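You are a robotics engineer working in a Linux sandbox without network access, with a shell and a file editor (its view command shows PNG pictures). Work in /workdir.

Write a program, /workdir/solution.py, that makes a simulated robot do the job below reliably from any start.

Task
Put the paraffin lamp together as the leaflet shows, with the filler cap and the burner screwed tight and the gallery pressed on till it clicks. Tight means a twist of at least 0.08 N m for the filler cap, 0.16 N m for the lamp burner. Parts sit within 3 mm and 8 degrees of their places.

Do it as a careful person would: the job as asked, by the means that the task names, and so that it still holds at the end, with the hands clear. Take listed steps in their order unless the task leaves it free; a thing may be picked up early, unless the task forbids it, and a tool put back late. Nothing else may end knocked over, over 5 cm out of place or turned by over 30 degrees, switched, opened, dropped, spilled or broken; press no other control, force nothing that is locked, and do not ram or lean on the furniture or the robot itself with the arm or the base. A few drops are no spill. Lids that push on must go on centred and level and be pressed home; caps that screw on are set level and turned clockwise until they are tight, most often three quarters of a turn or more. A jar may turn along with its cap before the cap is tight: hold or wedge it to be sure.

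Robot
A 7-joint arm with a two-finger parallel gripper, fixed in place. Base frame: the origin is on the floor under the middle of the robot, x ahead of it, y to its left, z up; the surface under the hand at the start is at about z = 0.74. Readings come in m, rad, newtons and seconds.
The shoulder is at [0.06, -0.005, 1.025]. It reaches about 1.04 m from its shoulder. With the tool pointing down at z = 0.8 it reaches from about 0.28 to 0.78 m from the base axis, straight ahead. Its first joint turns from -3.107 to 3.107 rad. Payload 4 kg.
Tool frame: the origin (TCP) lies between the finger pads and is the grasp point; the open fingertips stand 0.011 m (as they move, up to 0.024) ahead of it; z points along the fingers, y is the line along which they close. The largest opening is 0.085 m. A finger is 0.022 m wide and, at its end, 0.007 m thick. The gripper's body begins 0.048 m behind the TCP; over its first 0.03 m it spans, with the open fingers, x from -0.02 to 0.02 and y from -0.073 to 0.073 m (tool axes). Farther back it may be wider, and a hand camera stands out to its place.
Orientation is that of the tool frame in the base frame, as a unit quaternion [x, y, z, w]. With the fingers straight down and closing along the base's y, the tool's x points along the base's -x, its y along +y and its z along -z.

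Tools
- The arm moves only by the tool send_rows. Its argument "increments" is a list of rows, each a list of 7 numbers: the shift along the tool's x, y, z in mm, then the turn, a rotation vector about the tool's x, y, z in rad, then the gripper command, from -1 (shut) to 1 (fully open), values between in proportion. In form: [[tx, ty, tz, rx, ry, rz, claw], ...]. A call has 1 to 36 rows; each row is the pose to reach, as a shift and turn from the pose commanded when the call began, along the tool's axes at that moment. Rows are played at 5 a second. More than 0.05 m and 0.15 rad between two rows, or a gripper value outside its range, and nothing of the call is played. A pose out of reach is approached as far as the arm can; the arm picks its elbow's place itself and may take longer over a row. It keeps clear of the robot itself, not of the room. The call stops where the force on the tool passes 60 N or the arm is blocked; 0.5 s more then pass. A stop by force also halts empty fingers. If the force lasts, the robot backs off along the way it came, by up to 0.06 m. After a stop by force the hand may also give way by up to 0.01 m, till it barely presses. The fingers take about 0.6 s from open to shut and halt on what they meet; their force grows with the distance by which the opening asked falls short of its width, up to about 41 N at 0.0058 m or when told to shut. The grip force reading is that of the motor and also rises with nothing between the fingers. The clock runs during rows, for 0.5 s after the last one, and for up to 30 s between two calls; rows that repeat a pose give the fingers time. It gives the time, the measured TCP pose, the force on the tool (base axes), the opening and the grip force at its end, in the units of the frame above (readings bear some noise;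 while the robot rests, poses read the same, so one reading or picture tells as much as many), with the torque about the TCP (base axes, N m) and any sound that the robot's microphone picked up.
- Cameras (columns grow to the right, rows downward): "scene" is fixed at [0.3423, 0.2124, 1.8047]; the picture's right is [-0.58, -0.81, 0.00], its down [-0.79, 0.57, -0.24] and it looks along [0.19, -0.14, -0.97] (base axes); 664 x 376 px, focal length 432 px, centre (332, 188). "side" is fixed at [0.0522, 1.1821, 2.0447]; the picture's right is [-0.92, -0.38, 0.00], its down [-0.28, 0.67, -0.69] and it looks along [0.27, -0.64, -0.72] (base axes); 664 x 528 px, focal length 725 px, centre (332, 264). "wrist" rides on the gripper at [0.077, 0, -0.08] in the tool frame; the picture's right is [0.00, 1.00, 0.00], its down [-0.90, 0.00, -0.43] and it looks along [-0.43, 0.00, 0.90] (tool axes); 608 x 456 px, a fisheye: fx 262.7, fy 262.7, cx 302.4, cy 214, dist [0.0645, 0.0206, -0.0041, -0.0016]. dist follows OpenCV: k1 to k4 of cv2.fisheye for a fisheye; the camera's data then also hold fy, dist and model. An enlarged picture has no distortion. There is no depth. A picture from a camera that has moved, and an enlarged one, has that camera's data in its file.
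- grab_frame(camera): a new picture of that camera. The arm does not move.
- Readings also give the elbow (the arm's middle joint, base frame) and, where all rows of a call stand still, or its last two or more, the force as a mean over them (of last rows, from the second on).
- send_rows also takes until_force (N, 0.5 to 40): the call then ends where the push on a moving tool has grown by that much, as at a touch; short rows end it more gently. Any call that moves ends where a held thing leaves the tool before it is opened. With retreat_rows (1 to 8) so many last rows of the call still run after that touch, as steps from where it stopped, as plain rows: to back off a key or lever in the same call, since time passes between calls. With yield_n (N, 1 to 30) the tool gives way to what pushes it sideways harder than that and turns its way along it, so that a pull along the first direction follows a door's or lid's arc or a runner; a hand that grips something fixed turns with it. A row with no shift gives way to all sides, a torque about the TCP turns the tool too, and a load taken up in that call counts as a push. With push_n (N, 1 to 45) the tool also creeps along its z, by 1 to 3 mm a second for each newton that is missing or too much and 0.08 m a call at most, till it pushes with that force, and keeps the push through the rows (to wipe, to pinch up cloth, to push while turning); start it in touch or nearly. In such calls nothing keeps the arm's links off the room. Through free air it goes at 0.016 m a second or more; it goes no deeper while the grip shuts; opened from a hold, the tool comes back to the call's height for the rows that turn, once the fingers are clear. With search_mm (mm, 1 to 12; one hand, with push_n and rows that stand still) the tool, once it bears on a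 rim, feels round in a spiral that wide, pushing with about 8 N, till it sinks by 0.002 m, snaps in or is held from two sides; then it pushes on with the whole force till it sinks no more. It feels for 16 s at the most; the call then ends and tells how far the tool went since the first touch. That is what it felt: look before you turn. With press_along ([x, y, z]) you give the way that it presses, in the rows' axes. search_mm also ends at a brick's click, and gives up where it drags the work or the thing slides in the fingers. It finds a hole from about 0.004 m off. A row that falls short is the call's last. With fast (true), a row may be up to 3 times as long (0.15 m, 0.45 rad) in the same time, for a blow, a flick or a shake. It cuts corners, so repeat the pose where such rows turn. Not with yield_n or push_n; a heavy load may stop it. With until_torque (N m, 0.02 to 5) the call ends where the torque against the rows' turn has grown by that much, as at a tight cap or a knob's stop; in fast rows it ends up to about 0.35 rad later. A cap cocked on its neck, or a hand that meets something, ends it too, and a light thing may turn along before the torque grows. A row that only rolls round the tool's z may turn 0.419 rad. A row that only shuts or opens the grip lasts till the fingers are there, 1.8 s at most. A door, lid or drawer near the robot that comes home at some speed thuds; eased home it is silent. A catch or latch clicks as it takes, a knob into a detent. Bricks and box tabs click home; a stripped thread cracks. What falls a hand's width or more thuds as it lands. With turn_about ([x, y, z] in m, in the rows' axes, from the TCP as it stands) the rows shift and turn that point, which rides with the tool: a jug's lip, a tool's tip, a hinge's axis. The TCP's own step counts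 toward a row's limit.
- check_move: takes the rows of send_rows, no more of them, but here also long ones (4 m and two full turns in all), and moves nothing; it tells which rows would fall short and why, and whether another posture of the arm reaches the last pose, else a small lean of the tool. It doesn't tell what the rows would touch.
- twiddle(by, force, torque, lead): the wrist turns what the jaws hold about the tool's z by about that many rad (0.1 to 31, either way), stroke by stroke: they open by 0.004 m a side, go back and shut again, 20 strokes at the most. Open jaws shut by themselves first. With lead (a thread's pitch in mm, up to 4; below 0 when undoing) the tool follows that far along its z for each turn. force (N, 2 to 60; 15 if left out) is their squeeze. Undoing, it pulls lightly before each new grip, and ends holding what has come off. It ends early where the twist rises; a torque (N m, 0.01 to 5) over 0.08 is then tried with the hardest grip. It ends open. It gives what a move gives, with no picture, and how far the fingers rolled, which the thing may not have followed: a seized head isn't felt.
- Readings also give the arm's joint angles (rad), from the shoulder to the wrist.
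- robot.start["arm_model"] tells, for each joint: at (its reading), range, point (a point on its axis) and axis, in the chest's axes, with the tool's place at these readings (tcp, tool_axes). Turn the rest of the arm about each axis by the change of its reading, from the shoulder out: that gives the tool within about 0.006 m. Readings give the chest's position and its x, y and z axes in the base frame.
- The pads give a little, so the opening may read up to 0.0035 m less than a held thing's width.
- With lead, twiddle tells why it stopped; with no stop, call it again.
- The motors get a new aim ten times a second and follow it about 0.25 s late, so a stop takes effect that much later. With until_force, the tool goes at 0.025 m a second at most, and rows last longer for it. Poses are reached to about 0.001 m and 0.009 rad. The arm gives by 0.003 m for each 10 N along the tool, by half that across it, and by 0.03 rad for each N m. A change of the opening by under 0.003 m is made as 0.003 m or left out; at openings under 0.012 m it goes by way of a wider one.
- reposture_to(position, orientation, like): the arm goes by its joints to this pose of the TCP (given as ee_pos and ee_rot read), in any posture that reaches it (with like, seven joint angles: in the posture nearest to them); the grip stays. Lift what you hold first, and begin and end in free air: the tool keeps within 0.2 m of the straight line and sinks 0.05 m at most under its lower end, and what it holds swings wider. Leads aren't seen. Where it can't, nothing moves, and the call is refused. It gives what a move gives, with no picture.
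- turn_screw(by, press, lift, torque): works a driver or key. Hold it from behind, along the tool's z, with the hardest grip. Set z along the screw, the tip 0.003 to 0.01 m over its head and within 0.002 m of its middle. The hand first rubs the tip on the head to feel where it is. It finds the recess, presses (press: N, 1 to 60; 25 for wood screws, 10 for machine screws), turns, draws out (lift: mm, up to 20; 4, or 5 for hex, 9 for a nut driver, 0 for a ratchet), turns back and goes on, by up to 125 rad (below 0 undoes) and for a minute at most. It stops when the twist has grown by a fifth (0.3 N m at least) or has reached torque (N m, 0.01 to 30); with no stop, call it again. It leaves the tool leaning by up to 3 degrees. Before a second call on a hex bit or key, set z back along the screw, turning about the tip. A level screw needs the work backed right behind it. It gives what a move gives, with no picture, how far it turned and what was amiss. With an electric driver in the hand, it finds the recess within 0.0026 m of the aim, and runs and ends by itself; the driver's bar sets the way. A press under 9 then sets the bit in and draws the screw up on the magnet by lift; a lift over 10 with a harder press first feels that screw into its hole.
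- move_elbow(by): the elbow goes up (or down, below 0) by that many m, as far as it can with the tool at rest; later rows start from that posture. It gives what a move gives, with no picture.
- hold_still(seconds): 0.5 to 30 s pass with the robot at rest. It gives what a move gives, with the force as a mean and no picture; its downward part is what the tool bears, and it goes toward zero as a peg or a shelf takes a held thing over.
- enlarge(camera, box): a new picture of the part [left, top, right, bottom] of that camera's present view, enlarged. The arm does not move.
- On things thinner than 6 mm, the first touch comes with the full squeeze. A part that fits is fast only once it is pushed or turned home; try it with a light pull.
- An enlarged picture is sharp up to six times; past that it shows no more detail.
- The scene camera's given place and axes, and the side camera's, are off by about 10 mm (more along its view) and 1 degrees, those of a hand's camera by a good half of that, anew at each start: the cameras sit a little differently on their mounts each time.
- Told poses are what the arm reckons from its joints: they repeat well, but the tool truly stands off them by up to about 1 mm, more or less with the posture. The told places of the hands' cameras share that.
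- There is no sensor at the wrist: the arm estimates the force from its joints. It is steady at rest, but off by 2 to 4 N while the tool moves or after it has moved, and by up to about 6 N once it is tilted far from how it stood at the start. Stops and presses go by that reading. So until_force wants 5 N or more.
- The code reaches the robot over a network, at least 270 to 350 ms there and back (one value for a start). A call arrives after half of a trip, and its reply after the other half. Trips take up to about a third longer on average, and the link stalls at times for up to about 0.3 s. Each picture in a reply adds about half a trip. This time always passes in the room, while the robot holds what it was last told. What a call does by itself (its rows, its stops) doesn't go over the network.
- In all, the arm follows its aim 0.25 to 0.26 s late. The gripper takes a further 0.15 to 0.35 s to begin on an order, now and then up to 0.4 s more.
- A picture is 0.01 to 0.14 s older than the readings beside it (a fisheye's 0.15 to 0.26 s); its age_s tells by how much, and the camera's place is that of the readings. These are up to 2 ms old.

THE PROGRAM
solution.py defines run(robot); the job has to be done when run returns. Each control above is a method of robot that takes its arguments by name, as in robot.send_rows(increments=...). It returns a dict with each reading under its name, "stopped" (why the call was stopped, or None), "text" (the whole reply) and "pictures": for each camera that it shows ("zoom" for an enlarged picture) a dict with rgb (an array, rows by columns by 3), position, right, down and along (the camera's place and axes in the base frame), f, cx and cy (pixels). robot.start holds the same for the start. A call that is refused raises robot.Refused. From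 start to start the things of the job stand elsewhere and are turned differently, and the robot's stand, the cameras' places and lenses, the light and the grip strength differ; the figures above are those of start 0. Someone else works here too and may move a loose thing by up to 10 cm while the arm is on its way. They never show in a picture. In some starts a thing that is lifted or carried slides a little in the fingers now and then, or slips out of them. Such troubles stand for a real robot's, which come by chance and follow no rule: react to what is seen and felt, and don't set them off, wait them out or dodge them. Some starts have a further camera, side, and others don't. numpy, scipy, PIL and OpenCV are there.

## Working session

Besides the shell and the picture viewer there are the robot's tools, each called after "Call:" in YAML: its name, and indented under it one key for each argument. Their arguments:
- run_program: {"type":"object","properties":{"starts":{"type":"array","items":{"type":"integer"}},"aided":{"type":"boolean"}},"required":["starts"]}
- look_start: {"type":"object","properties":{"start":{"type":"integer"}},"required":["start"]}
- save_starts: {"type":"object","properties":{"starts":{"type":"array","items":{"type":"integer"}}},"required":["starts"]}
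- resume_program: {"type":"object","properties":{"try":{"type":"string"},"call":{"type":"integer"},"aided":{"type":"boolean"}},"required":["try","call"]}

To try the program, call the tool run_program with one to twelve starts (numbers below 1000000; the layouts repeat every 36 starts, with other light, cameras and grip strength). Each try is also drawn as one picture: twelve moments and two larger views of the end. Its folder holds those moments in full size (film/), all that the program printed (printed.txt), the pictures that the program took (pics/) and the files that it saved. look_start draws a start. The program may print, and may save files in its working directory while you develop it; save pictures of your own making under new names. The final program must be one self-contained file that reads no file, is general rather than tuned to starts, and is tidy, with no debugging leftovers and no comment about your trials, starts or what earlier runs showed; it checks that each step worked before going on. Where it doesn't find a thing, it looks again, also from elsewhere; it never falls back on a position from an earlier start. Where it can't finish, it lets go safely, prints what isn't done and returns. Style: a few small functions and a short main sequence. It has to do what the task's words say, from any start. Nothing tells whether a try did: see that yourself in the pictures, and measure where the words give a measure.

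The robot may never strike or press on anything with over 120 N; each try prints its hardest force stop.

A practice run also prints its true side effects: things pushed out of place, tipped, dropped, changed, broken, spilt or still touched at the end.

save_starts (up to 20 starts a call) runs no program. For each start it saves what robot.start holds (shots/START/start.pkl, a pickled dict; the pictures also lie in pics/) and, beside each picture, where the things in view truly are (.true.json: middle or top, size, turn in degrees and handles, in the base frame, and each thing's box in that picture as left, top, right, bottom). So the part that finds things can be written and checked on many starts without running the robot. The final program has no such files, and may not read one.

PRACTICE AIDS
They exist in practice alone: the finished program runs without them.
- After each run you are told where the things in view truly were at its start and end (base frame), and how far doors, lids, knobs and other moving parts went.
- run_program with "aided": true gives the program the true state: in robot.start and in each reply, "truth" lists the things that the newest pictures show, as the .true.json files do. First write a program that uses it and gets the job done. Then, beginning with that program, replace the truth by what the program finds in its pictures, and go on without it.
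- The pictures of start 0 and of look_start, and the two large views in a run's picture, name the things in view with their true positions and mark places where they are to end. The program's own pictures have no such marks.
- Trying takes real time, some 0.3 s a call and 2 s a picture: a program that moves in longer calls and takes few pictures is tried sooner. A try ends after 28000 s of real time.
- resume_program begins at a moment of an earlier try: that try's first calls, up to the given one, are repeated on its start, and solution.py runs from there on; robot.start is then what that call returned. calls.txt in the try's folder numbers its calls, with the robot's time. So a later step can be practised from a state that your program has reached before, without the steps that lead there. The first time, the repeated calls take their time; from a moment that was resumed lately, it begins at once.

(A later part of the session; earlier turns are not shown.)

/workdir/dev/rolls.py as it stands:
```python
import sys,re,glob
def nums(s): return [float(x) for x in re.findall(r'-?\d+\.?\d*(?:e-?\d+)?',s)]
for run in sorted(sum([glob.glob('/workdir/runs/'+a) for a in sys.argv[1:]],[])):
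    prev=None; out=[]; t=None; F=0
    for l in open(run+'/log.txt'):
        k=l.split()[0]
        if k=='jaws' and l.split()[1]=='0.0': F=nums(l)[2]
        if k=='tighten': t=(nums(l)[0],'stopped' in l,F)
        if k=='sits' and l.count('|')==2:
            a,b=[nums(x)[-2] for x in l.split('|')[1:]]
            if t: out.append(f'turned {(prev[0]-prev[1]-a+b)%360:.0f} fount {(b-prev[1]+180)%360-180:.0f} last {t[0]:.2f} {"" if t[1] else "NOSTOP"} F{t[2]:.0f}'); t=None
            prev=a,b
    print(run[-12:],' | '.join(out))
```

Call:
run_program:
  starts: [231,232,233,234,235,236,237,238]
  aided: true

```text
start 231: the program ran to its end; ended at 877 s after 411 calls; force stops 0; side effects: none; picture: runs/039_start231/film.png
truly, at the start (base frame, m): green lamp fount middle [0.616, -0.037, 0.804], turned -44.0 degrees; wick sleeve middle [0.73, -0.23, 0.771], turned 90.0 degrees; flame spreader middle [0.65, -0.225, 0.765], turned 90.0 degrees; shade ring middle [0.708, 0.157, 0.749], turned 90.0 degrees; glass chimney middle [0.834, 0.351, 0.805], turned 50.0 degrees; white lamp shade middle [0.592, 0.251, 0.787], turned 90.0 degrees; smoke cap middle [0.57, -0.23, 0.759], turned 90.0 degrees; filler cap middle [0.854, -0.381, 0.747], turned -72.0 degrees; lamp burner middle [0.65, -0.346, 0.769], turned 90.0 degrees; chimney gallery middle [0.57, -0.345, 0.754], turned 180.0 degrees; lamp leaflet middle [0.383, -0.041, 0.873], turned 91.0 degrees; blue lamp tray middle [0.65, -0.285, 0.752], turned 90.0 degrees
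truly, at the end (base frame, m): green lamp fount middle [0.617, -0.038, 0.804], turned -46.0 degrees; wick sleeve middle [0.618, -0.038, 0.843], turned 107.0 degrees; flame spreader middle [0.618, -0.038, 0.869], turned 107.0 degrees; shade ring middle [0.618, -0.038, 0.85], turned 56.0 degrees; glass chimney middle [0.618, -0.037, 0.927], turned 22.0 degrees; white lamp shade middle [0.617, -0.039, 0.891], turned 61.0 degrees; smoke cap middle [0.618, -0.037, 0.998], turned 111.0 degrees; filler cap middle [0.617, -0.086, 0.824], turned 0.0 degrees; lamp burner middle [0.615, -0.033, 0.842], turned -66.0 degrees; chimney gallery middle [0.617, -0.038, 0.867], turned -150.0 degrees; lamp leaflet middle [0.383, -0.041, 0.873], turned 91.0 degrees; red lamp tray middle [0.65, 0.205, 0.745], turned 90.0 degrees
truly, parts that move: barrel pump handle turns from 0 (shut) to 40 (open) degrees: -0 at the start, -0 to -0 on the way, -0 at the end
The lamp is assembled.

start 232: the program ran to its end; ended at 956 s after 465 calls; force stops 0; side effects: none; picture: runs/039_start232/film.png
truly, at the start (base frame, m): green lamp fount middle [0.697, -0.064, 0.804], turned 154.0 degrees; wick sleeve middle [0.57, 0.13, 0.771], turned -90.0 degrees; flame spreader middle [0.65, 0.125, 0.765], turned -90.0 degrees; shade ring middle [0.592, -0.259, 0.749], turned -90.0 degrees; glass chimney middle [0.462, -0.44, 0.805], turned 143.0 degrees; white lamp shade middle [0.708, -0.354, 0.787], turned -90.0 degrees; smoke cap middle [0.73, 0.13, 0.759], turned -90.0 degrees; filler cap middle [0.458, 0.316, 0.747], turned -140.0 degrees; lamp burner middle [0.65, 0.245, 0.769], turned -90.0 degrees; chimney gallery middle [0.73, 0.245, 0.754], turned 0.0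 degrees; red lamp tray middle [0.65, -0.307, 0.745], turned -90.0 degrees
truly, at the end (base frame, m): green lamp fount middle [0.695, -0.065, 0.804], turned 143.0 degrees; wick sleeve middle [0.695, -0.065, 0.843], turned -125.0 degrees; flame spreader middle [0.696, -0.065, 0.869], turned -108.0 degrees; shade ring middle [0.696, -0.065, 0.85], turned -66.0 degrees; glass chimney middle [0.695, -0.065, 0.927], turned -175.0 degrees; white lamp shade middle [0.697, -0.065, 0.891], turned -63.0 degrees; smoke cap middle [0.695, -0.065, 0.998], turned -112.0 degrees; filler cap middle [0.689, -0.018, 0.824], turned 162.0 degrees; lamp burner middle [0.692, -0.07, 0.842], turned 56.0 degrees; chimney gallery middle [0.695, -0.065, 0.867], turned -25.0 degrees; lamp leaflet middle [0.919, -0.049, 0.873], turned -90.0 degrees; blue lamp tray middle [0.65, 0.185, 0.752], turned -90.0 degrees; red lamp tray middle [0.65, -0.307, 0.745], turned -90.0 degrees
The lamp is assembled.

start 233: the program ran to its end; ended at 859 s after 412 calls; force stops 0; side effects: none; picture: runs/039_start233/film.png
truly, at the start (base frame, m): green lamp fount middle [0.61, -0.16, 0.804], turned -90.0 degrees; wick sleeve middle [0.57, 0.03, 0.771], turned -90.0 degrees; flame spreader middle [0.65, 0.025, 0.765], turned -90.0 degrees; shade ring middle [0.592, -0.357, 0.749], turned -90.0 degrees; glass chimney middle [0.457, -0.537, 0.805], turned 94.0 degrees; white lamp shade middle [0.708, -0.451, 0.787], turned -90.0 degrees; smoke cap middle [0.73, 0.03, 0.759], turned -90.0 degrees; filler cap middle [0.534, 0.24, 0.747], turned 49.0 degrees; lamp burner middle [0.65, 0.145, 0.769], turned -90.0 degrees; chimney gallery middle [0.73, 0.145, 0.754],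 turned 0.0 degrees; red lamp tray middle [0.65, -0.405, 0.745], turned -90.0 degrees
truly, at the end (base frame, m): green lamp fount middle [0.611, -0.16, 0.804], turned -91.0 degrees; wick sleeve middle [0.612, -0.161, 0.843], turned -110.0 degrees; flame spreader middle [0.612, -0.16, 0.869], turned -109.0 degrees; shade ring middle [0.611, -0.16, 0.85], turned -76.0 degrees; glass chimney middle [0.612, -0.16, 0.927], turned 131.0 degrees; white lamp shade middle [0.612, -0.161, 0.891], turned -71.0 degrees; smoke cap middle [0.612, -0.16, 0.998], turned -109.0 degrees; filler cap middle [0.576, -0.194, 0.824], turned 23.0 degrees; lamp burner middle [0.609, -0.165, 0.842], turned 60.0 degrees; chimney gallery middle [0.611, -0.16, 0.867], turned -29.0 degrees; blue lamp tray middle [0.65, 0.085, 0.752], turned -90.0 degrees
The lamp is assembled.

start 234: the program ran to its end; ended at 881 s after 411 calls; force stops 0; side effects: none; picture: runs/039_start234/film.png
truly, at the start (base frame, m): green lamp fount middle [0.668, -0.071, 0.804], turned -165.0 degrees; wick sleeve middle [0.57, 0.13, 0.771], turned -90.0 degrees; flame spreader middle [0.65, 0.125, 0.765], turned -90.0 degrees; shade ring middle [0.592, -0.257, 0.749], turned -90.0 degrees; glass chimney middle [0.542, -0.465, 0.805], turned -59.0 degrees; white lamp shade middle [0.708, -0.351, 0.787], turned -90.0 degrees; smoke cap middle [0.73, 0.13, 0.759], turned -90.0 degrees; filler cap middle [0.593, 0.201, 0.751], turned -68.0 degrees; lamp burner middle [0.65, 0.245, 0.769], turned -90.0 degrees; chimney gallery middle [0.73, 0.245, 0.754], turned 0.0 degrees; blue lamp tray middle [0.65, 0.185, 0.752], turned -90.0 degrees
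truly, at the end (base frame, m): green lamp fount middle [0.669, -0.072, 0.804], turned -171.0 degrees; wick sleeve middle [0.669, -0.072, 0.843], turned -122.0 degrees; flame spreader middle [0.669, -0.071, 0.869], turned -109.0 degrees; shade ring middle [0.67, -0.072, 0.85], turned -67.0 degrees; glass chimney middle [0.669, -0.073, 0.927], turned -22.0 degrees; white lamp shade middle [0.671, -0.072, 0.891], turned -68.0 degrees; smoke cap middle [0.67, -0.072, 0.998], turned -108.0 degrees; filler cap middle [0.63, -0.044, 0.824], turned -99.0 degrees; lamp burner middle [0.666, -0.076, 0.842], turned 57.0 degrees; chimney gallery middle [0.669, -0.072, 0.867], turned -26.0 degrees; lamp leaflet middle [0.915, -0.027, 0.873], turned -88.0 degrees; blue lamp tray middle [0.65, 0.185, 0.752], turned -90.0 degrees; red lamp tray middle [0.65, -0.305, 0.745], turned -90.0 degrees
The lamp is assembled.

start 235: the program ran to its end; ended at 885 s after 411 calls; force stops 0; side effects: none; picture: runs/039_start235/film.png
truly, at the start (base frame, m): green lamp fount middle [0.63, -0.119, 0.804], turned 164.0 degrees; wick sleeve middle [0.524, 0.088, 0.771], turned -90.0 degrees; flame spreader middle [0.604, 0.082, 0.765], turned -90.0 degrees; shade ring middle [0.555, -0.325, 0.749], turned -86.0 degrees; glass chimney middle [0.425, -0.499, 0.805], turned -142.0 degrees; white lamp shade middle [0.677, -0.411, 0.787], turned -86.0 degrees; smoke cap middle [0.684, 0.087, 0.759], turned -90.0 degrees; filler cap middle [0.529, 0.157, 0.751], turned 94.0 degrees; lamp burner middle [0.605, 0.202, 0.769], turned -90.0 degrees; chimney gallery middle [0.685, 0.201, 0.754], turned 0.0 degrees; blue lamp tray middle [0.605, 0.142, 0.752], turned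 -90.0 degrees; red lamp tray middle [0.616, -0.369, 0.745], turned -86.0 degrees; lamp leaflet middle [0.878, -0.05, 0.873], turned -89.0 degrees
truly, at the end (base frame, m): green lamp fount middle [0.631, -0.119, 0.804], turned 161.0 degrees; wick sleeve middle [0.631, -0.119, 0.843], turned -116.0 degrees; flame spreader middle [0.631, -0.119, 0.869], turned -111.0 degrees; shade ring middle [0.631, -0.119, 0.85], turned -72.0 degrees; glass chimney middle [0.63, -0.118, 0.927], turned -100.0 degrees; white lamp shade middle [0.631, -0.119, 0.891], turned -64.0 degrees; smoke cap middle [0.63, -0.118, 0.998], turned -110.0 degrees; filler cap middle [0.609, -0.076, 0.824], turned 31.0 degrees; lamp burner middle [0.628, -0.123, 0.842], turned 56.0 degrees; chimney gallery middle [0.631, -0.119, 0.867], turned -29.0 degrees; lamp leaflet middle [0.878, -0.05, 0.873], turned -89.0 degrees; blue lamp tray middle [0.604, 0.142, 0.752], turned -90.0 degrees
The lamp is assembled.

start 236: the program ran to its end; ended at 896 s after 412 calls; force stops 0; side effects: none; picture: runs/039_start236/film.png
truly, at the start (base frame, m): green lamp fount middle [0.61, -0.06, 0.804], turned -90.0 degrees; wick sleeve middle [0.58, 0.136, 0.771], turned -90.0 degrees; flame spreader middle [0.66, 0.131, 0.765], turned -90.0 degrees; shade ring middle [0.592, -0.257, 0.749], turned -90.0 degrees; glass chimney middle [0.472, -0.448, 0.805], turned 91.0 degrees; white lamp shade middle [0.708, -0.351, 0.787], turned -90.0 degrees; smoke cap middle [0.74, 0.135, 0.759], turned -90.0 degrees; filler cap middle [0.5, 0.259, 0.747], turned -161.0 degrees; lamp burner middle [0.661, 0.251, 0.769], turned -90.0 degrees; chimney gallery middle [0.741, 0.25,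 0.754], turned 0.0 degrees; blue lamp tray middle [0.661, 0.191, 0.752], turned -90.0 degrees
truly, at the end (base frame, m): green lamp fount middle [0.61, -0.061, 0.804], turned -90.0 degrees; wick sleeve middle [0.61, -0.061, 0.843], turned -121.0 degrees; flame spreader middle [0.61, -0.06, 0.869], turned -108.0 degrees; shade ring middle [0.61, -0.061, 0.85], turned -67.0 degrees; glass chimney middle [0.609, -0.06, 0.927], turned 133.0 degrees; white lamp shade middle [0.611, -0.061, 0.891], turned -68.0 degrees; smoke cap middle [0.61, -0.061, 0.998], turned -108.0 degrees; filler cap middle [0.576, -0.094, 0.824], turned 169.0 degrees; lamp burner middle [0.607, -0.065, 0.842], turned 61.0 degrees; chimney gallery middle [0.61, -0.061, 0.867], turned -27.0 degrees
The lamp is assembled.

start 237: the program ran to its end; ended at 869 s after 410 calls; force stops 0; side effects: none; picture: runs/039_start237/film.png
truly, at the start (base frame, m): green lamp fount middle [0.61, -0.06, 0.804], turned -90.0 degrees; wick sleeve middle [0.57, 0.13, 0.771], turned -90.0 degrees; flame spreader middle [0.65, 0.125, 0.765], turned -90.0 degrees; shade ring middle [0.593, -0.29, 0.749], turned -94.0 degrees; glass chimney middle [0.564, -0.424, 0.809], turned -58.0 degrees; white lamp shade middle [0.701, -0.392, 0.787], turned -94.0 degrees; smoke cap middle [0.73, 0.13, 0.759], turned -90.0 degrees; filler cap middle [0.486, 0.313, 0.747], turned -104.0 degrees; lamp burner middle [0.65, 0.245, 0.769], turned -90.0 degrees; chimney gallery middle [0.73, 0.245, 0.754], turned 0.0 degrees; red lamp tray middle [0.647, -0.342, 0.745], turned -94.0 degrees
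truly, at the end (base frame, m): green lamp fount middle [0.61, -0.061, 0.804], turned -92.0 degrees; wick sleeve middle [0.61, -0.06, 0.843], turned -121.0 degrees; flame spreader middle [0.61, -0.06, 0.869], turned -108.0 degrees; shade ring middle [0.61, -0.061, 0.85], turned -66.0 degrees; glass chimney middle [0.611, -0.06, 0.927], turned -24.0 degrees; white lamp shade middle [0.61, -0.061, 0.891], turned -69.0 degrees; smoke cap middle [0.61, -0.06, 0.998], turned -107.0 degrees; filler cap middle [0.575, -0.093, 0.824], turned -143.0 degrees; lamp burner middle [0.607, -0.065, 0.842], turned 61.0 degrees; chimney gallery middle [0.61, -0.061, 0.867], turned -26.0 degrees; blue lamp tray middle [0.65, 0.185, 0.752], turned -90.0 degrees
The lamp is assembled.

start 238: the program ran to its end; ended at 850 s after 409 calls; force stops 0; side effects: none; picture: runs/039_start238/film.png
truly, at the start (base frame, m): green lamp fount middle [0.626, -0.002, 0.804], turned 109.0 degrees; wick sleeve middle [0.712, -0.197, 0.771], turned 92.0 degrees; flame spreader middle [0.632, -0.196, 0.765], turned 92.0 degrees; shade ring middle [0.702, 0.205, 0.749], turned 86.0 degrees; glass chimney middle [0.722, 0.32, 0.809], turned 86.0 degrees; white lamp shade middle [0.593, 0.307, 0.787], turned 86.0 degrees; smoke cap middle [0.552, -0.204, 0.759], turned 92.0 degrees; filler cap middle [0.858, -0.241, 0.747], turned 2.0 degrees; lamp burner middle [0.636, -0.316, 0.769], turned 92.0 degrees; chimney gallery middle [0.556, -0.318, 0.754], turned -178.0 degrees; lamp leaflet middle [0.384, -0.052, 0.873], turned 93.0 degrees; blue lamp tray middle [0.634, -0.255, 0.752], turned 92.0 degrees
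truly, at the end (base frame, m): green lamp fount middle [0.627, -0.001, 0.804], turned 103.0 degrees; wick sleeve middle [0.628, -0.001, 0.843], turned 106.0 degrees; flame spreader middle [0.627, -0.001, 0.869], turned 111.0 degrees; shade ring middle [0.627, -0.001, 0.85], turned 60.0 degrees; glass chimney middle [0.627, -0.002, 0.927], turned 60.0 degrees; white lamp shade middle [0.627, -0.001, 0.891], turned 56.0 degrees; smoke cap middle [0.627, -0.001, 0.998], turned 124.0 degrees; filler cap middle [0.652, 0.039, 0.824], turned 63.0 degrees; lamp burner middle [0.624, 0.003, 0.842], turned -60.0 degrees; chimney gallery middle [0.627, -0.001, 0.867], turned -145.0 degrees; lamp leaflet middle [0.384, -0.052, 0.873], turned 93.0 degrees; blue lamp tray middle [0.634, -0.255, 0.752], turned 92.0 degrees
truly, parts that move: barrel pump handle turns from 0 (shut) to 40 (open) degrees: -0 at the start, -0 to -0 on the way, -0 at the end
The lamp is assembled.
```

```bash
cd /workdir && python3 dev/rolls.py '039*'; grep -hE 'LOST|NOGRASP|BLOCKED|UNSEATED|PUTBACK|RELOC|HEARD' runs/039*/log.txt | sort | uniq -c | sort -rn | head -30; for d in runs/039*; do echo $d; grep -E 'tighten' $d/log.txt; done
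```

```text
039_start231 turned 0 fount 0 last 0.11  F30 | turned 180 fount -2 last 0.69 NOSTOP F31
039_start232 turned 0 fount -5 last 0.58  F40 | turned 181 fount -5 last 0.69 NOSTOP F40
039_start233 turned 1 fount -1 last 0.41  F28 | turned 180 fount 0 last 0.68 NOSTOP F28
039_start234 turned 1 fount 0 last 0.69 NOSTOP F37 | turned 180 fount -5 last 0.68 NOSTOP F38
039_start235 turned 2 fount 0 last 0.68 NOSTOP F25 | turned 180 fount -3 last 0.67 NOSTOP F25
039_start236 turned 0 fount 0 last 0.26  F34 | turned 180 fount 0 last 0.67 NOSTOP F34
039_start237 turned 0 fount -1 last 0.19  F33 | turned 181 fount -1 last 0.67 NOSTOP F33
039_start238 turned 1 fount -1 last 0.06  F42 | turned 180 fount -5 last 0.27  F42
      8   HEARD ['heard: snap']
      1   NOGRASP [ 1.96 -2.49 37.1 ] 56.8
runs/039_start231
  tighten 0.11 err [ 0.13 -0.63 -4.47] [0.01, -0.07, 0.14] [-0.7, -0.6, 0.4] stopped in row 10: the torque grew by the amount asked; the 
  tighten 0.69 err [  1.47   0.31 -10.04] [0.09, -0.26, 0.24] [-1.7, -2.2, 12.4] 
runs/039_start232
  tighten 0.58 err [ 0.83 -0.4  -7.41] [-0.04, 0.01, 0.24] [0.6, 0.3, 1.7] stopped in row 26: the torque grew by the amount asked; the 
  tighten 0.69 err [ 1.83 -0.13 -9.98] [-0.26, 0.17, 0.32] [-0.4, 0.6, 10.1] 
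runs/039_start233
  tighten 0.41 err [ 0.2   0.57 -8.74] [0.22, -0.11, 0.17] [-0.6, -1.3, -0.7] stopped in row 20: the torque grew by the amount asked; the 
  tighten 0.68 err [  2.52  -1.27 -11.71] [-0.01, -0.18, 0.37] [-0.8, 0.3, 12.0] 
runs/039_start234
  tighten 0.69 err [ 1.74 -1.49 -8.84] [0.05, -0.08, 0.22] [-2.9, 0.5, 12.9] 
  tighten 0.68 err [  2.01   0.61 -10.61] [0.01, -0.35, 0.28] [-1.5, -0.1, 10.9] 
runs/039_start235
  tighten 0.68 err [ 0.76 -3.06 -8.5 ] [0.34, 0.11, 0.25] [-4.5, -4.1, 11.5] 
  tighten 0.67 err [  2.01  -0.41 -10.96] [-0.25, 0.18, 0.39] [-0.9, -0.2, 12.8] 
runs/039_start236
  tighten 0.26 err [ 0.27  0.47 -8.4 ] [0.04, -0.01, 0.11] [-0.9, -0.4, 0.3] stopped in row 15: the torque grew by the amount asked; the 
  tighten 0.67 err [  0.64  -0.47 -11.27] [-0.06, 0.13, 0.5] [-1.4, -2.2, 11.6] 
runs/039_start237
  tighten 0.19 err [-0.34  0.31 -6.98] [0.3, -0.05, 0.01] [-0.5, -1.2, 0.9] stopped in row 13: the torque grew by the amount asked; the 
  tighten 0.67 err [  2.33  -0.41 -11.55] [0.21, 0.03, 0.69] [-0.7, -1.4, 11.7] 
runs/039_start238
  tighten 0.06 err [ 0.86  0.56 -4.33] [-0.16, -0.24, 0.07] [0.2, 0.7, 0.1] stopped in row 9: the torque grew by the amount asked; the c
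  tighten 0.27 err [ 1.2   0.61 -6.1 ] [-0.05, -0.08, -0.08] [0.1, -0.8, 1.1] stopped in row 16: the torque grew by the amount asked; the 
```

```bash
cd /workdir && grep -vE '^   (move|jaws)' runs/039_start232/log.txt | cut -c1-230 | head -150
```

```text
  spot fount [699.8  -57.39 739.  ] [1.37 0.71 0.87 0.69]
cal [698.25 -58.63 731.44] 0.99
cal [691.75 -64.75 731.91] 0.96
cal [698.41 -58.7  731.71] 0.97
cal [701.61 -67.49 731.68] 0.96
cal [698.33 -59.17 731.12] 0.98
cal [698.62 -59.35 731.27] 0.97
cal [704.04 -59.36 734.28] 0.98
trim [ -1.81   4.47  -9.4   -4.91  -4.87   1.33 697.16 -64.31 740.62] res [0.16 0.21 0.2 ] | true [0.697, -0.064, 0.804] foot 0.74 yaw 154.0 tilt 0
  neck [-15.23  45.79   0.  ] 0.89
  spot white lamp shade [ 709.39 -353.1   743.93] [1.88 0.76 0.85 0.75]
  spot shade ring [ 593.17 -258.05  745.6 ] [1.89 0.9  0.8  0.73]
  spot lamp burner [650.55 241.54 743.61] [1.84 1.34 1.22 1.05]
  spot smoke cap [730.48 131.24 745.58] [1.88 1.61 1.57 0.94]
  spot chimney gallery [730.88 245.88 742.88] [1.75 1.21 1.03 0.75]
  spot wick sleeve [571.17 130.67 747.62] [1.95 1.08 0.73 0.87]
  spot flame spreader [651.96 126.47 747.62] [1.76 1.24 1.25 0.61]
  spot filler cap [459.65 319.27 741.92] [1.62 0.54 0.85 0.77]
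  spot glass chimney [ 463.5  -439.95  739.8 ] [1.37 0.77 0.57 0.41 0.52 0.54 0.47 0.57 0.39 0.47 0.32 0.43]
== filler cap 105.5 35.47
  over [457.34 315.44 739.02] 0.99 | true [0.458, 0.316, 0.747] foot 0.74 yaw -140.0 tilt 0
  pose 0.0 0.0 gap 134.54
  hover [457.3  315.37 741.27] 0.76
  last [457.3  315.15 741.27] 0.78 y 0.11 | true [0.458, 0.316, 0.747] foot 0.74 yaw -140.0 tilt 0
  hold top [-0.05  0.04 12.84] d [ 0.16 -0.11 -0.09] tilt [-1.09  0.14  0.01] 0.78 w 22.9 | true [0.635, 0.003, 0.888] foot 0.881 yaw 172.0 tilt 0
  lamp [ 0.03 -0.08  0.  ] 0.98 | true [0.697, -0.064, 0.804] foot 0.74 yaw 154.0 tilt 0
  neck [-14.91  45.77   0.  ] 0.92
  LOWER [-0.22 -0.05  0.24] True
  hold top [-0.03  0.06 12.61] d [ 0.01  0.02 -0.22] tilt [-0.98 -0.04  0.03] 0.72 w 22.9 | true [0.683, -0.019, 0.828] foot 0.821 yaw 172.0 tilt 0
  sits [ 0.04  0.11 -0.43] top [-0.21  0.22 -0.43] tilt 1.03 0.94 | true [0.683, -0.019, 0.828] foot 0.821 yaw 172.0 tilt 0 | true [0.698, -0.064, 0.804] foot 0.74 yaw 153.0 tilt 0
  TWIDDLE 1.4 yaw -0.7 err [ 0.33 -0.3  -0.21] None
  TWIDDLE 2.79 yaw -0.7 err [ 0.03 -0.5  -1.41] None
  TWIDDLE 4.19 yaw -0.7 err [ 0.33 -0.   -1.41] None
  TWIDDLE 5.58 yaw -0.7 err [ 0.43  0.6  -2.31] None
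  TWIDDLE 6.98 yaw -0.7 err [ 0.23 -0.   -2.51] None
  TWIDDLE 8.38 yaw -0.69 err [ 0.23  0.4  -3.21] None
  TWIDDLE 9.77 yaw -0.7 err [-0.07 -0.2  -3.91] None
  TWIDDLE 11.17 yaw -0.7 err [ 0.03 -0.1  -4.61] None
  TWIDDLE 12.56 yaw -0.7 err [-0.07 -0.   -4.91] None
  TWIDDLE 12.66 yaw 0.54 err [ 0.63  0.4  -4.11] the twist at the wrist rose to the torque asked for
  tighten 0.58 err [ 0.83 -0.4  -7.41] [-0.04, 0.01, 0.24] [0.6, 0.3, 1.7] stopped in row 26: the torque grew by the amount asked; the 
  sits [ 0.92  0.66 -0.34] top [ 0.65  0.77 -0.35] tilt 1.13 0.85 | true [0.683, -0.019, 0.824] foot 0.817 yaw 167.0 tilt 0 | true [0.694, -0.066, 0.804] foot 0.74 yaw 148.0 tilt 0
== wick sleeve 319.7 37.58
  over [569.75 130.03 745.27] 0.96 | true [0.57, 0.13, 0.771] foot 0.744 yaw -90.0 tilt 0
  pose 0.0 0.0 gap 57.17
  hover [569.77 130.07 744.85] 0.91
  last [569.56 129.89 744.85] 0.91 y 0.02 | true [0.57, 0.13, 0.771] foot 0.744 yaw -90.0 tilt 0
  hold top [0.11 0.08 0.85] d [-0.04  0.04 -0.1 ] tilt [0.21 0.06 0.  ] 0.95 w 21.5 | true [0.646, -0.06, 0.908] foot 0.88 yaw -111.0 tilt 0
  lamp [-3.13 -0.93  0.  ] 0.84 | true [0.694, -0.066, 0.804] foot 0.74 yaw 148.0 tilt 0
  LOWER [ 0.19 -0.09  0.33] False
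  hold top [0.16 0.08 0.76] d [ 0.04 -0.   -0.09] tilt [-0.33  0.02 -0.  ] 0.74 w 20.9 | true [0.695, -0.065, 0.843] foot 0.816 yaw -119.0 tilt 0
  sits [0.32 0.04 0.11] top [ 0.13 -0.03  0.11] tilt 0.21 0.9 | true [0.694, -0.065, 0.843] foot 0.816 yaw -119.0 tilt 0 | true [0.694, -0.066, 0.804] foot 0.74 yaw 148.0 tilt 0
== lamp burner 371.3 38.87
  over [649.58 240.16 744.77] 0.9 | true [0.65, 0.245, 0.769] foot 0.744 yaw -90.0 tilt 0
  pose 0.0 0.0 gap 47.39
  hover [649.63 239.84 745.02] 0.84
  last [649.66 239.87 745.02] 0.84 y 0.12 | true [0.65, 0.245, 0.769] foot 0.744 yaw -90.0 tilt 0
  hold top [0.29 0.06 7.51] d [-0.04 -0.1   0.02] tilt [-0.42  0.1   0.  ] 0.83 w 29.6 | true [0.631, -0.054, 0.907] foot 0.882 yaw -118.0 tilt 0
  lamp [ 0.   -0.02  0.  ] 0.88 | true [0.694, -0.066, 0.804] foot 0.74 yaw 148.0 tilt 0
  LOWER [-0.16 -0.18  0.07] True
  hold top [0.28 0.09 7.39] d [-0.    0.03 -0.12] tilt [-0.32  0.02  0.  ] 0.83 w 29.6 | true [0.697, -0.061, 0.847] foot 0.822 yaw -118.0 tilt 0
  sits [ 0.36  0.01 -0.28] top [-0.29  0.06 -0.29] tilt 0.75 0.95 | true [0.697, -0.061, 0.847] foot 0.822 yaw -118.0 tilt 0 | true [0.694, -0.066, 0.804] foot 0.74 yaw 148.0 tilt 0
  TWIDDLE 2.01 yaw -1.0 err [ 0.33 -0.23 -0.88] None
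  TWIDDLE 4.01 yaw -1.0 err [ 0.33 -0.43 -0.78] None
  TWIDDLE 6.02 yaw -1.0 err [ 0.03 -0.03 -2.18] None
  TWIDDLE 8.03 yaw -1.0 err [ 0.13 -0.33 -3.48] None
  TWIDDLE 10.04 yaw -1.0 err [ 0.13 -0.13 -3.68] None
  TWIDDLE 12.04 yaw -1.0 err [-0.07  0.07 -5.28] None
  TWIDDLE 14.05 yaw -1.0 err [ 0.13  0.47 -5.58] None
  TWIDDLE 15.52 yaw -0.52 err [-0.27  0.07 -5.48] the twist at the wrist rose to the torque asked for
  tighten 0.69 err [ 1.83 -0.13 -9.98] [-0.26, 0.17, 0.32] [-0.4, 0.6, 10.1] 
  sits [1.39 0.59 0.57] top [0.89 0.54 0.57] tilt 0.58 0.93 | true [0.692, -0.07, 0.842] foot 0.817 yaw 56.0 tilt 0 | true [0.695, -0.065, 0.804] foot 0.74 yaw 143.0 tilt 0
== flame spreader 549.3 40.49
  over [650.08 125.1  747.36] 1.0 | true [0.65, 0.125, 0.765] foot 0.747 yaw -90.0 tilt 0
  pose 0.0 0.0 gap 48.34
  hover [650.01 124.9  748.98] 0.77
  last [649.85 124.8  748.98] 0.75 y -0.12 | true [0.65, 0.125, 0.765] foot 0.747 yaw -90.0 tilt 0
  hold top [-0.58  0.07 11.62] d [ 0.    0.16 -0.2 ] tilt [-0.43  0.11 -0.  ] 0.85 w 18.8 | true [0.645, -0.06, 0.9] foot 0.882 yaw -108.0 tilt 0
  lamp [1.04 0.46 0.  ] 0.82 | true [0.695, -0.065, 0.804] foot 0.74 yaw 143.0 tilt 0
  LOWER [ 0.52 -0.23  1.96] True
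  hold top [-0.79  0.01 11.84] d [-0.21 -0.06  0.22] tilt [0.8  0.22 0.  ] 0.75 w 18.8 | true [0.696, -0.065, 0.87] foot 0.851 yaw -107.0 tilt 0
  sits [-0.26  0.14  0.18] top [-0.26  0.13  0.18] tilt 0.02 0.84 | true [0.696, -0.065, 0.869] foot 0.851 yaw -108.0 tilt 0 | true [0.695, -0.065, 0.804] foot 0.74 yaw 143.0 tilt 0
== shade ring 595.0 41.65
  over [ 592.63 -258.89  746.26] 0.96 | true [0.592, -0.259, 0.749] foot 0.744 yaw -90.0 tilt 0
  pose -0.09 0.0 gap 28.29
  hover [ 592.94 -259.01  745.13] 0.93
  last [ 592.77 -259.1   745.13] 0.9 y -0.08 | true [0.592, -0.259, 0.749] foot 0.744 yaw -90.0 tilt 0
  hold top [ 4.2   0.04 11.88] d [-0.14 -0.18  0.33] tilt [ 0.2   0.12 -0.  ] 0.9 w 44.1 | true [0.599, -0.055, 0.903] foot 0.897 yaw -66.0 tilt 0
  lamp [-0.11 -0.23  0.  ] 0.75 | true [0.695, -0.065, 0.804] foot 0.74 yaw 143.0 tilt 0
  LOWER [ 0.2  -0.13  0.08] True
  hold top [ 4.19  0.01 11.85] d [-0.01 -0.03 -0.03] tilt [0.04 0.02 0.  ] 0.88 w 44.1 | true [0.695, -0.065, 0.851] foot 0.845 yaw -66.0 tilt 0
  sits [ 0.48 -0.22  0.18] top [ 0.46 -0.22  0.18] tilt 0.08 0.89 | true [0.695, -0.065, 0.85] foot 0.845 yaw -66.0 tilt 0 | true [0.695, -0.065, 0.804] foot 0.74 yaw 143.0 tilt 0
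== chimney gallery 644.0 43.56
  over [729.97 244.87 745.41] 0.95 | true [0.73, 0.245, 0.754] foot 0.744 yaw 0.0 tilt 0
  pose 0.0 0.1 gap 40.03
  hover [729.83 244.89 745.39] 0.89
  last [730.21 244.98 745.39] 0.83 y 0.47 | true [0.73, 0.245, 0.754] foot 0.744 yaw 0.0 tilt 0
  hold top [0.67 0.06 7.45] d [-0.5  -0.41  0.59] tilt [-0.1   0.13 -0.01] 0.87 w 51.3 | true [0.63, -0.058, 0.908] foot 0.898 yaw -25.0 tilt 0
  lamp [-0.07  0.11  0.  ] 0.81 | true [0.695, -0.065, 0.804] foot 0.74 yaw 143.0 tilt 0
  LOWER [ 0.51 -0.11 -0.16] False
  hold top [0.7  0.07 7.37] d [ 0.03  0.01 -0.08] tilt [ 0.18 -0.16  0.02] 0.85 w 51.3 | true [0.696, -0.065, 0.868] foot 0.858 yaw -26.0 tilt 0
  sits [ 0.33  0.1  -0.04] top [ 0.29  0.09 -0.04] tilt 0.15 0.92 | true [0.696, -0.065, 0.868] foot 0.858 yaw -25.0 tilt 0 | true [0.695, -0.065, 0.804] foot 0.74 yaw 143.0 tilt 0
  HEARD ['heard: snap']
  PRESS 21 [0.19 0.31 1.65] 40.0 
  sits [ 0.08 -0.    0.14] top [ 0.04 -0.01  0.14] tilt 0.1 0.93 | true [0.695, -0.065, 0.867] foot 0.857 yaw -25.0 tilt 0 | true [0.695, -0.065, 0.804] foot 0.74 yaw 143.0 tilt 0
== glass chimney 706.8 45.75
  over [ 462.35 -439.57  740.84] 0.76 | true [0.462, -0.44, 0.805] foot 0.74 yaw 143.0 tilt 0
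  pose 0.0 0.1 gap 185.78
  hover [ 462.52 -439.43  740.75] 0.67
  last [ 462.45 -439.29  740.75] 0.65 y -0.06 | true [0.462, -0.44, 0.805] foot 0.74 yaw 143.0 tilt 0
  hold top [ 1.25  0.02 -4.71] d [-0.04  0.16  0.23] tilt [-0.2  -0.1  -0.02] 0.79 w 35.1 | true [0.631, -0.06, 0.963] foot 0.898 yaw -175.0 tilt 0
  lamp [-0.05  0.16  0.  ] 0.89 | true [0.695, -0.065, 0.804] foot 0.74 yaw 143.0 tilt 0
  LOWER [0.86 0.06 0.19] False
  hold top [ 1.2   0.01 -4.69] d [-0.06 -0.02  0.02] tilt [0.11 0.09 0.01] 0.84 w 35.1 | true [0.696, -0.065, 0.927] foot 0.862 yaw -175.0 tilt 0
  sits [ 0.55  0.43 -0.12] top [-0.15  0.14 -0.12] tilt 0.34 0.85 | true [0.695, -0.065, 0.927] foot 0.862 yaw -175.0 tilt 0 | true [0.695, -0.065, 0.804] foot 0.74 yaw 143.0 tilt 0
== white lamp shade 752.4 47.61
  over [ 707.89 -353.19  743.42] 1.0 | true [0.708, -0.354, 0.787] foot 0.744 yaw -90.0 tilt 0
  pose 0.0 0.8 gap 146.34
  hover [ 707.56 -353.41  743.77] 0.99
  last [ 707.29 -353.32  743.77] 0.95 y 0.45 | true [0.708, -0.354, 0.787] foot 0.744 yaw -90.0 tilt 0
  hold top [-2.67 -0.03 13.1 ] d [-0.85 -0.2  -0.34] tilt [-0.4  -0.31 -0.41] 0.96 w 56.3 | true [0.695, -0.066, 1.047] foot 1.003 yaw -63.0 tilt 1
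  lamp [0.48 0.15 0.  ] 0.79 | true [0.695, -0.065, 0.804] foot 0.74 yaw 143.0 tilt 0
  LOWER [ 0.68  0.53 -0.6 ] False
  hold top [-2.49 -0.09 12.96] d [ 0.18 -0.05 -0.14] tilt [ 0.45 -0.55  0.47] 0.94 w 56.3 | true [0.697, -0.065, 0.891] foot 0.848 yaw -63.0 tilt 0
  sits [ 1.19  0.56 -1.21] top [ 0.69  0.42 -1.21] tilt 0.34 1.0 | true [0.697, -0.065, 0.891] foot 0.848 yaw -63.0 tilt 0 | true [0.695, -0.065, 0.804] foot 0.74 yaw 143.0 tilt 0
== smoke cap 812.6 49.18
  over [730.   129.84 745.47] 1.0 | true [0.73, 0.13, 0.759] foot 0.744 yaw -90.0 tilt 0
  pose 0.0 0.1 gap 66.04
  hover [728.4  132.64 745.26] 0.02
  NOGRASP [ 1.96 -2.49 37.1 ] 56.8
  spot smoke cap [696.86 168.7  743.03] [1.86 1.47 1.33 1.15]
  over [695.63 167.39 744.91] 1.0 | true [0.696, 0.167, 0.759] foot 0.744 yaw -91.0 tilt 0
  pose 0.0 0.1 gap 98.37
  hover [695.67 167.13 745.15] 0.91
  last [695.69 167.29 745.15] 0.9 y -0.17 | true [0.696, 0.167, 0.759] foot 0.744 yaw -91.0 tilt 0
  hold top [0.68 0.12 1.51] d [-0.04  0.29 -0.02] tilt [-0.54  0.08 -0.05] 0.94 w 43.5 | true [0.634, -0.058, 1.018] foot 1.003 yaw -112.0 tilt 0
  lamp [-0.27 -0.21  0.  ] 0.81 | true [0.695, -0.065, 0.804] foot 0.74 yaw 143.0 tilt 0
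  chimney top [-0.18  0.16  0.  ] 0.85 | true [0.695, -0.065, 0.927] foot 0.862 yaw -175.0 tilt 0
  LOWER [-0.23  0.02 -0.25] False
  hold top [0.66 0.1  1.54] d [-0.02 -0.02  0.03] tilt [-0.15  0.08 -0.01] 0.95 w 43.5 | true [0.695, -0.065, 0.998] foot 0.983 yaw -112.0 tilt 0
  sits [-0.21  0.13  0.12] top [-0.38  0.19  0.12] tilt 0.36 0.99 | true [0.695, -0.065, 0.998] foot 0.983 yaw -112.0 tilt 0 | true [0.695, -0.065, 0.804] foot 0.74 yaw 143.0 tilt 0
END 955.5 53.12
```

```bash
cd /workdir && grep -v '#DBG' dev/main.py > solution.py && python3 -m py_compile solution.py && wc -l solution.py && grep -nE 'log\(|truth|pickle|open\(|\.last|time\.|sys\.|print' solution.py; python3 -m pyflakes solution.py 2>&1 | head; sed -n 1,30p solution.py; grep -n -B4 -A3 'the job$' solution.py
```

```text
755 solution.py
752:        print("The robot refused a move:", refusal)
755:    print("Not done: " + ", ".join(missing) if missing else "The lamp is assembled.")
python3.13: No module named pyflakes
"""Assemble the paraffin lamp, guided by the wrist camera.

Every part is a solid of revolution, so its pose is found by laying its rims and silhouette over
the edges in a picture. Part sizes are in mm, everything else in m and rad.
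"""
from contextlib import suppress
from dataclasses import dataclass, field
from itertools import cycle, product

import cv2
import numpy as np
from scipy.optimize import least_squares, minimize
from scipy.spatial.transform import Rotation

MM = 1e-3
UP = np.array([0, 0, 1.0])
TABLE = 0.74
SHOULDER = np.array([0.06, 0, 1.025])
WRIST_REACH, WRIST_TO_TCP = 0.695, 0.31
OPEN = 0.085
LENS = np.array([0.077, 0, -0.08])
LENS_AXES = np.array([[0, 1, 0], [-0.902, 0, -0.432], [-0.432, 0, 0.902]])
SURE, LIKELY = 0.5, 0.35  # shares of a part's outline that a picture has to show
PITCH = 2.5  # of both threads, mm
TURNS = np.arange(-2.4, 2.41, 0.2)  # the hand's yaws, counted from the line out from the shoulder
# Rows of places to view the table from: distance from the shoulder, lean, yaws.
SURVEY = [(0.37, 0.1, (-0.75, -0.25, 0.25, 0.75)), (0.50, 0.25, (0.8, 0.4, 0, -0.4, -0.8)), (0.68, 0.55, (-0.68, -0.34, 0, 0.34, 0.68))]


@dataclass(eq=False)
417-        picture = reply["pictures"]["zoom" if bodies else "wrist"]
418-        return View(picture, self)
419-
420-
421:# ---------------------------------------------------------------- the job
422-
423-class Job:
424-    """What is known of the table: the lamp, the parts fitted, those still loose and the one held."""
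```

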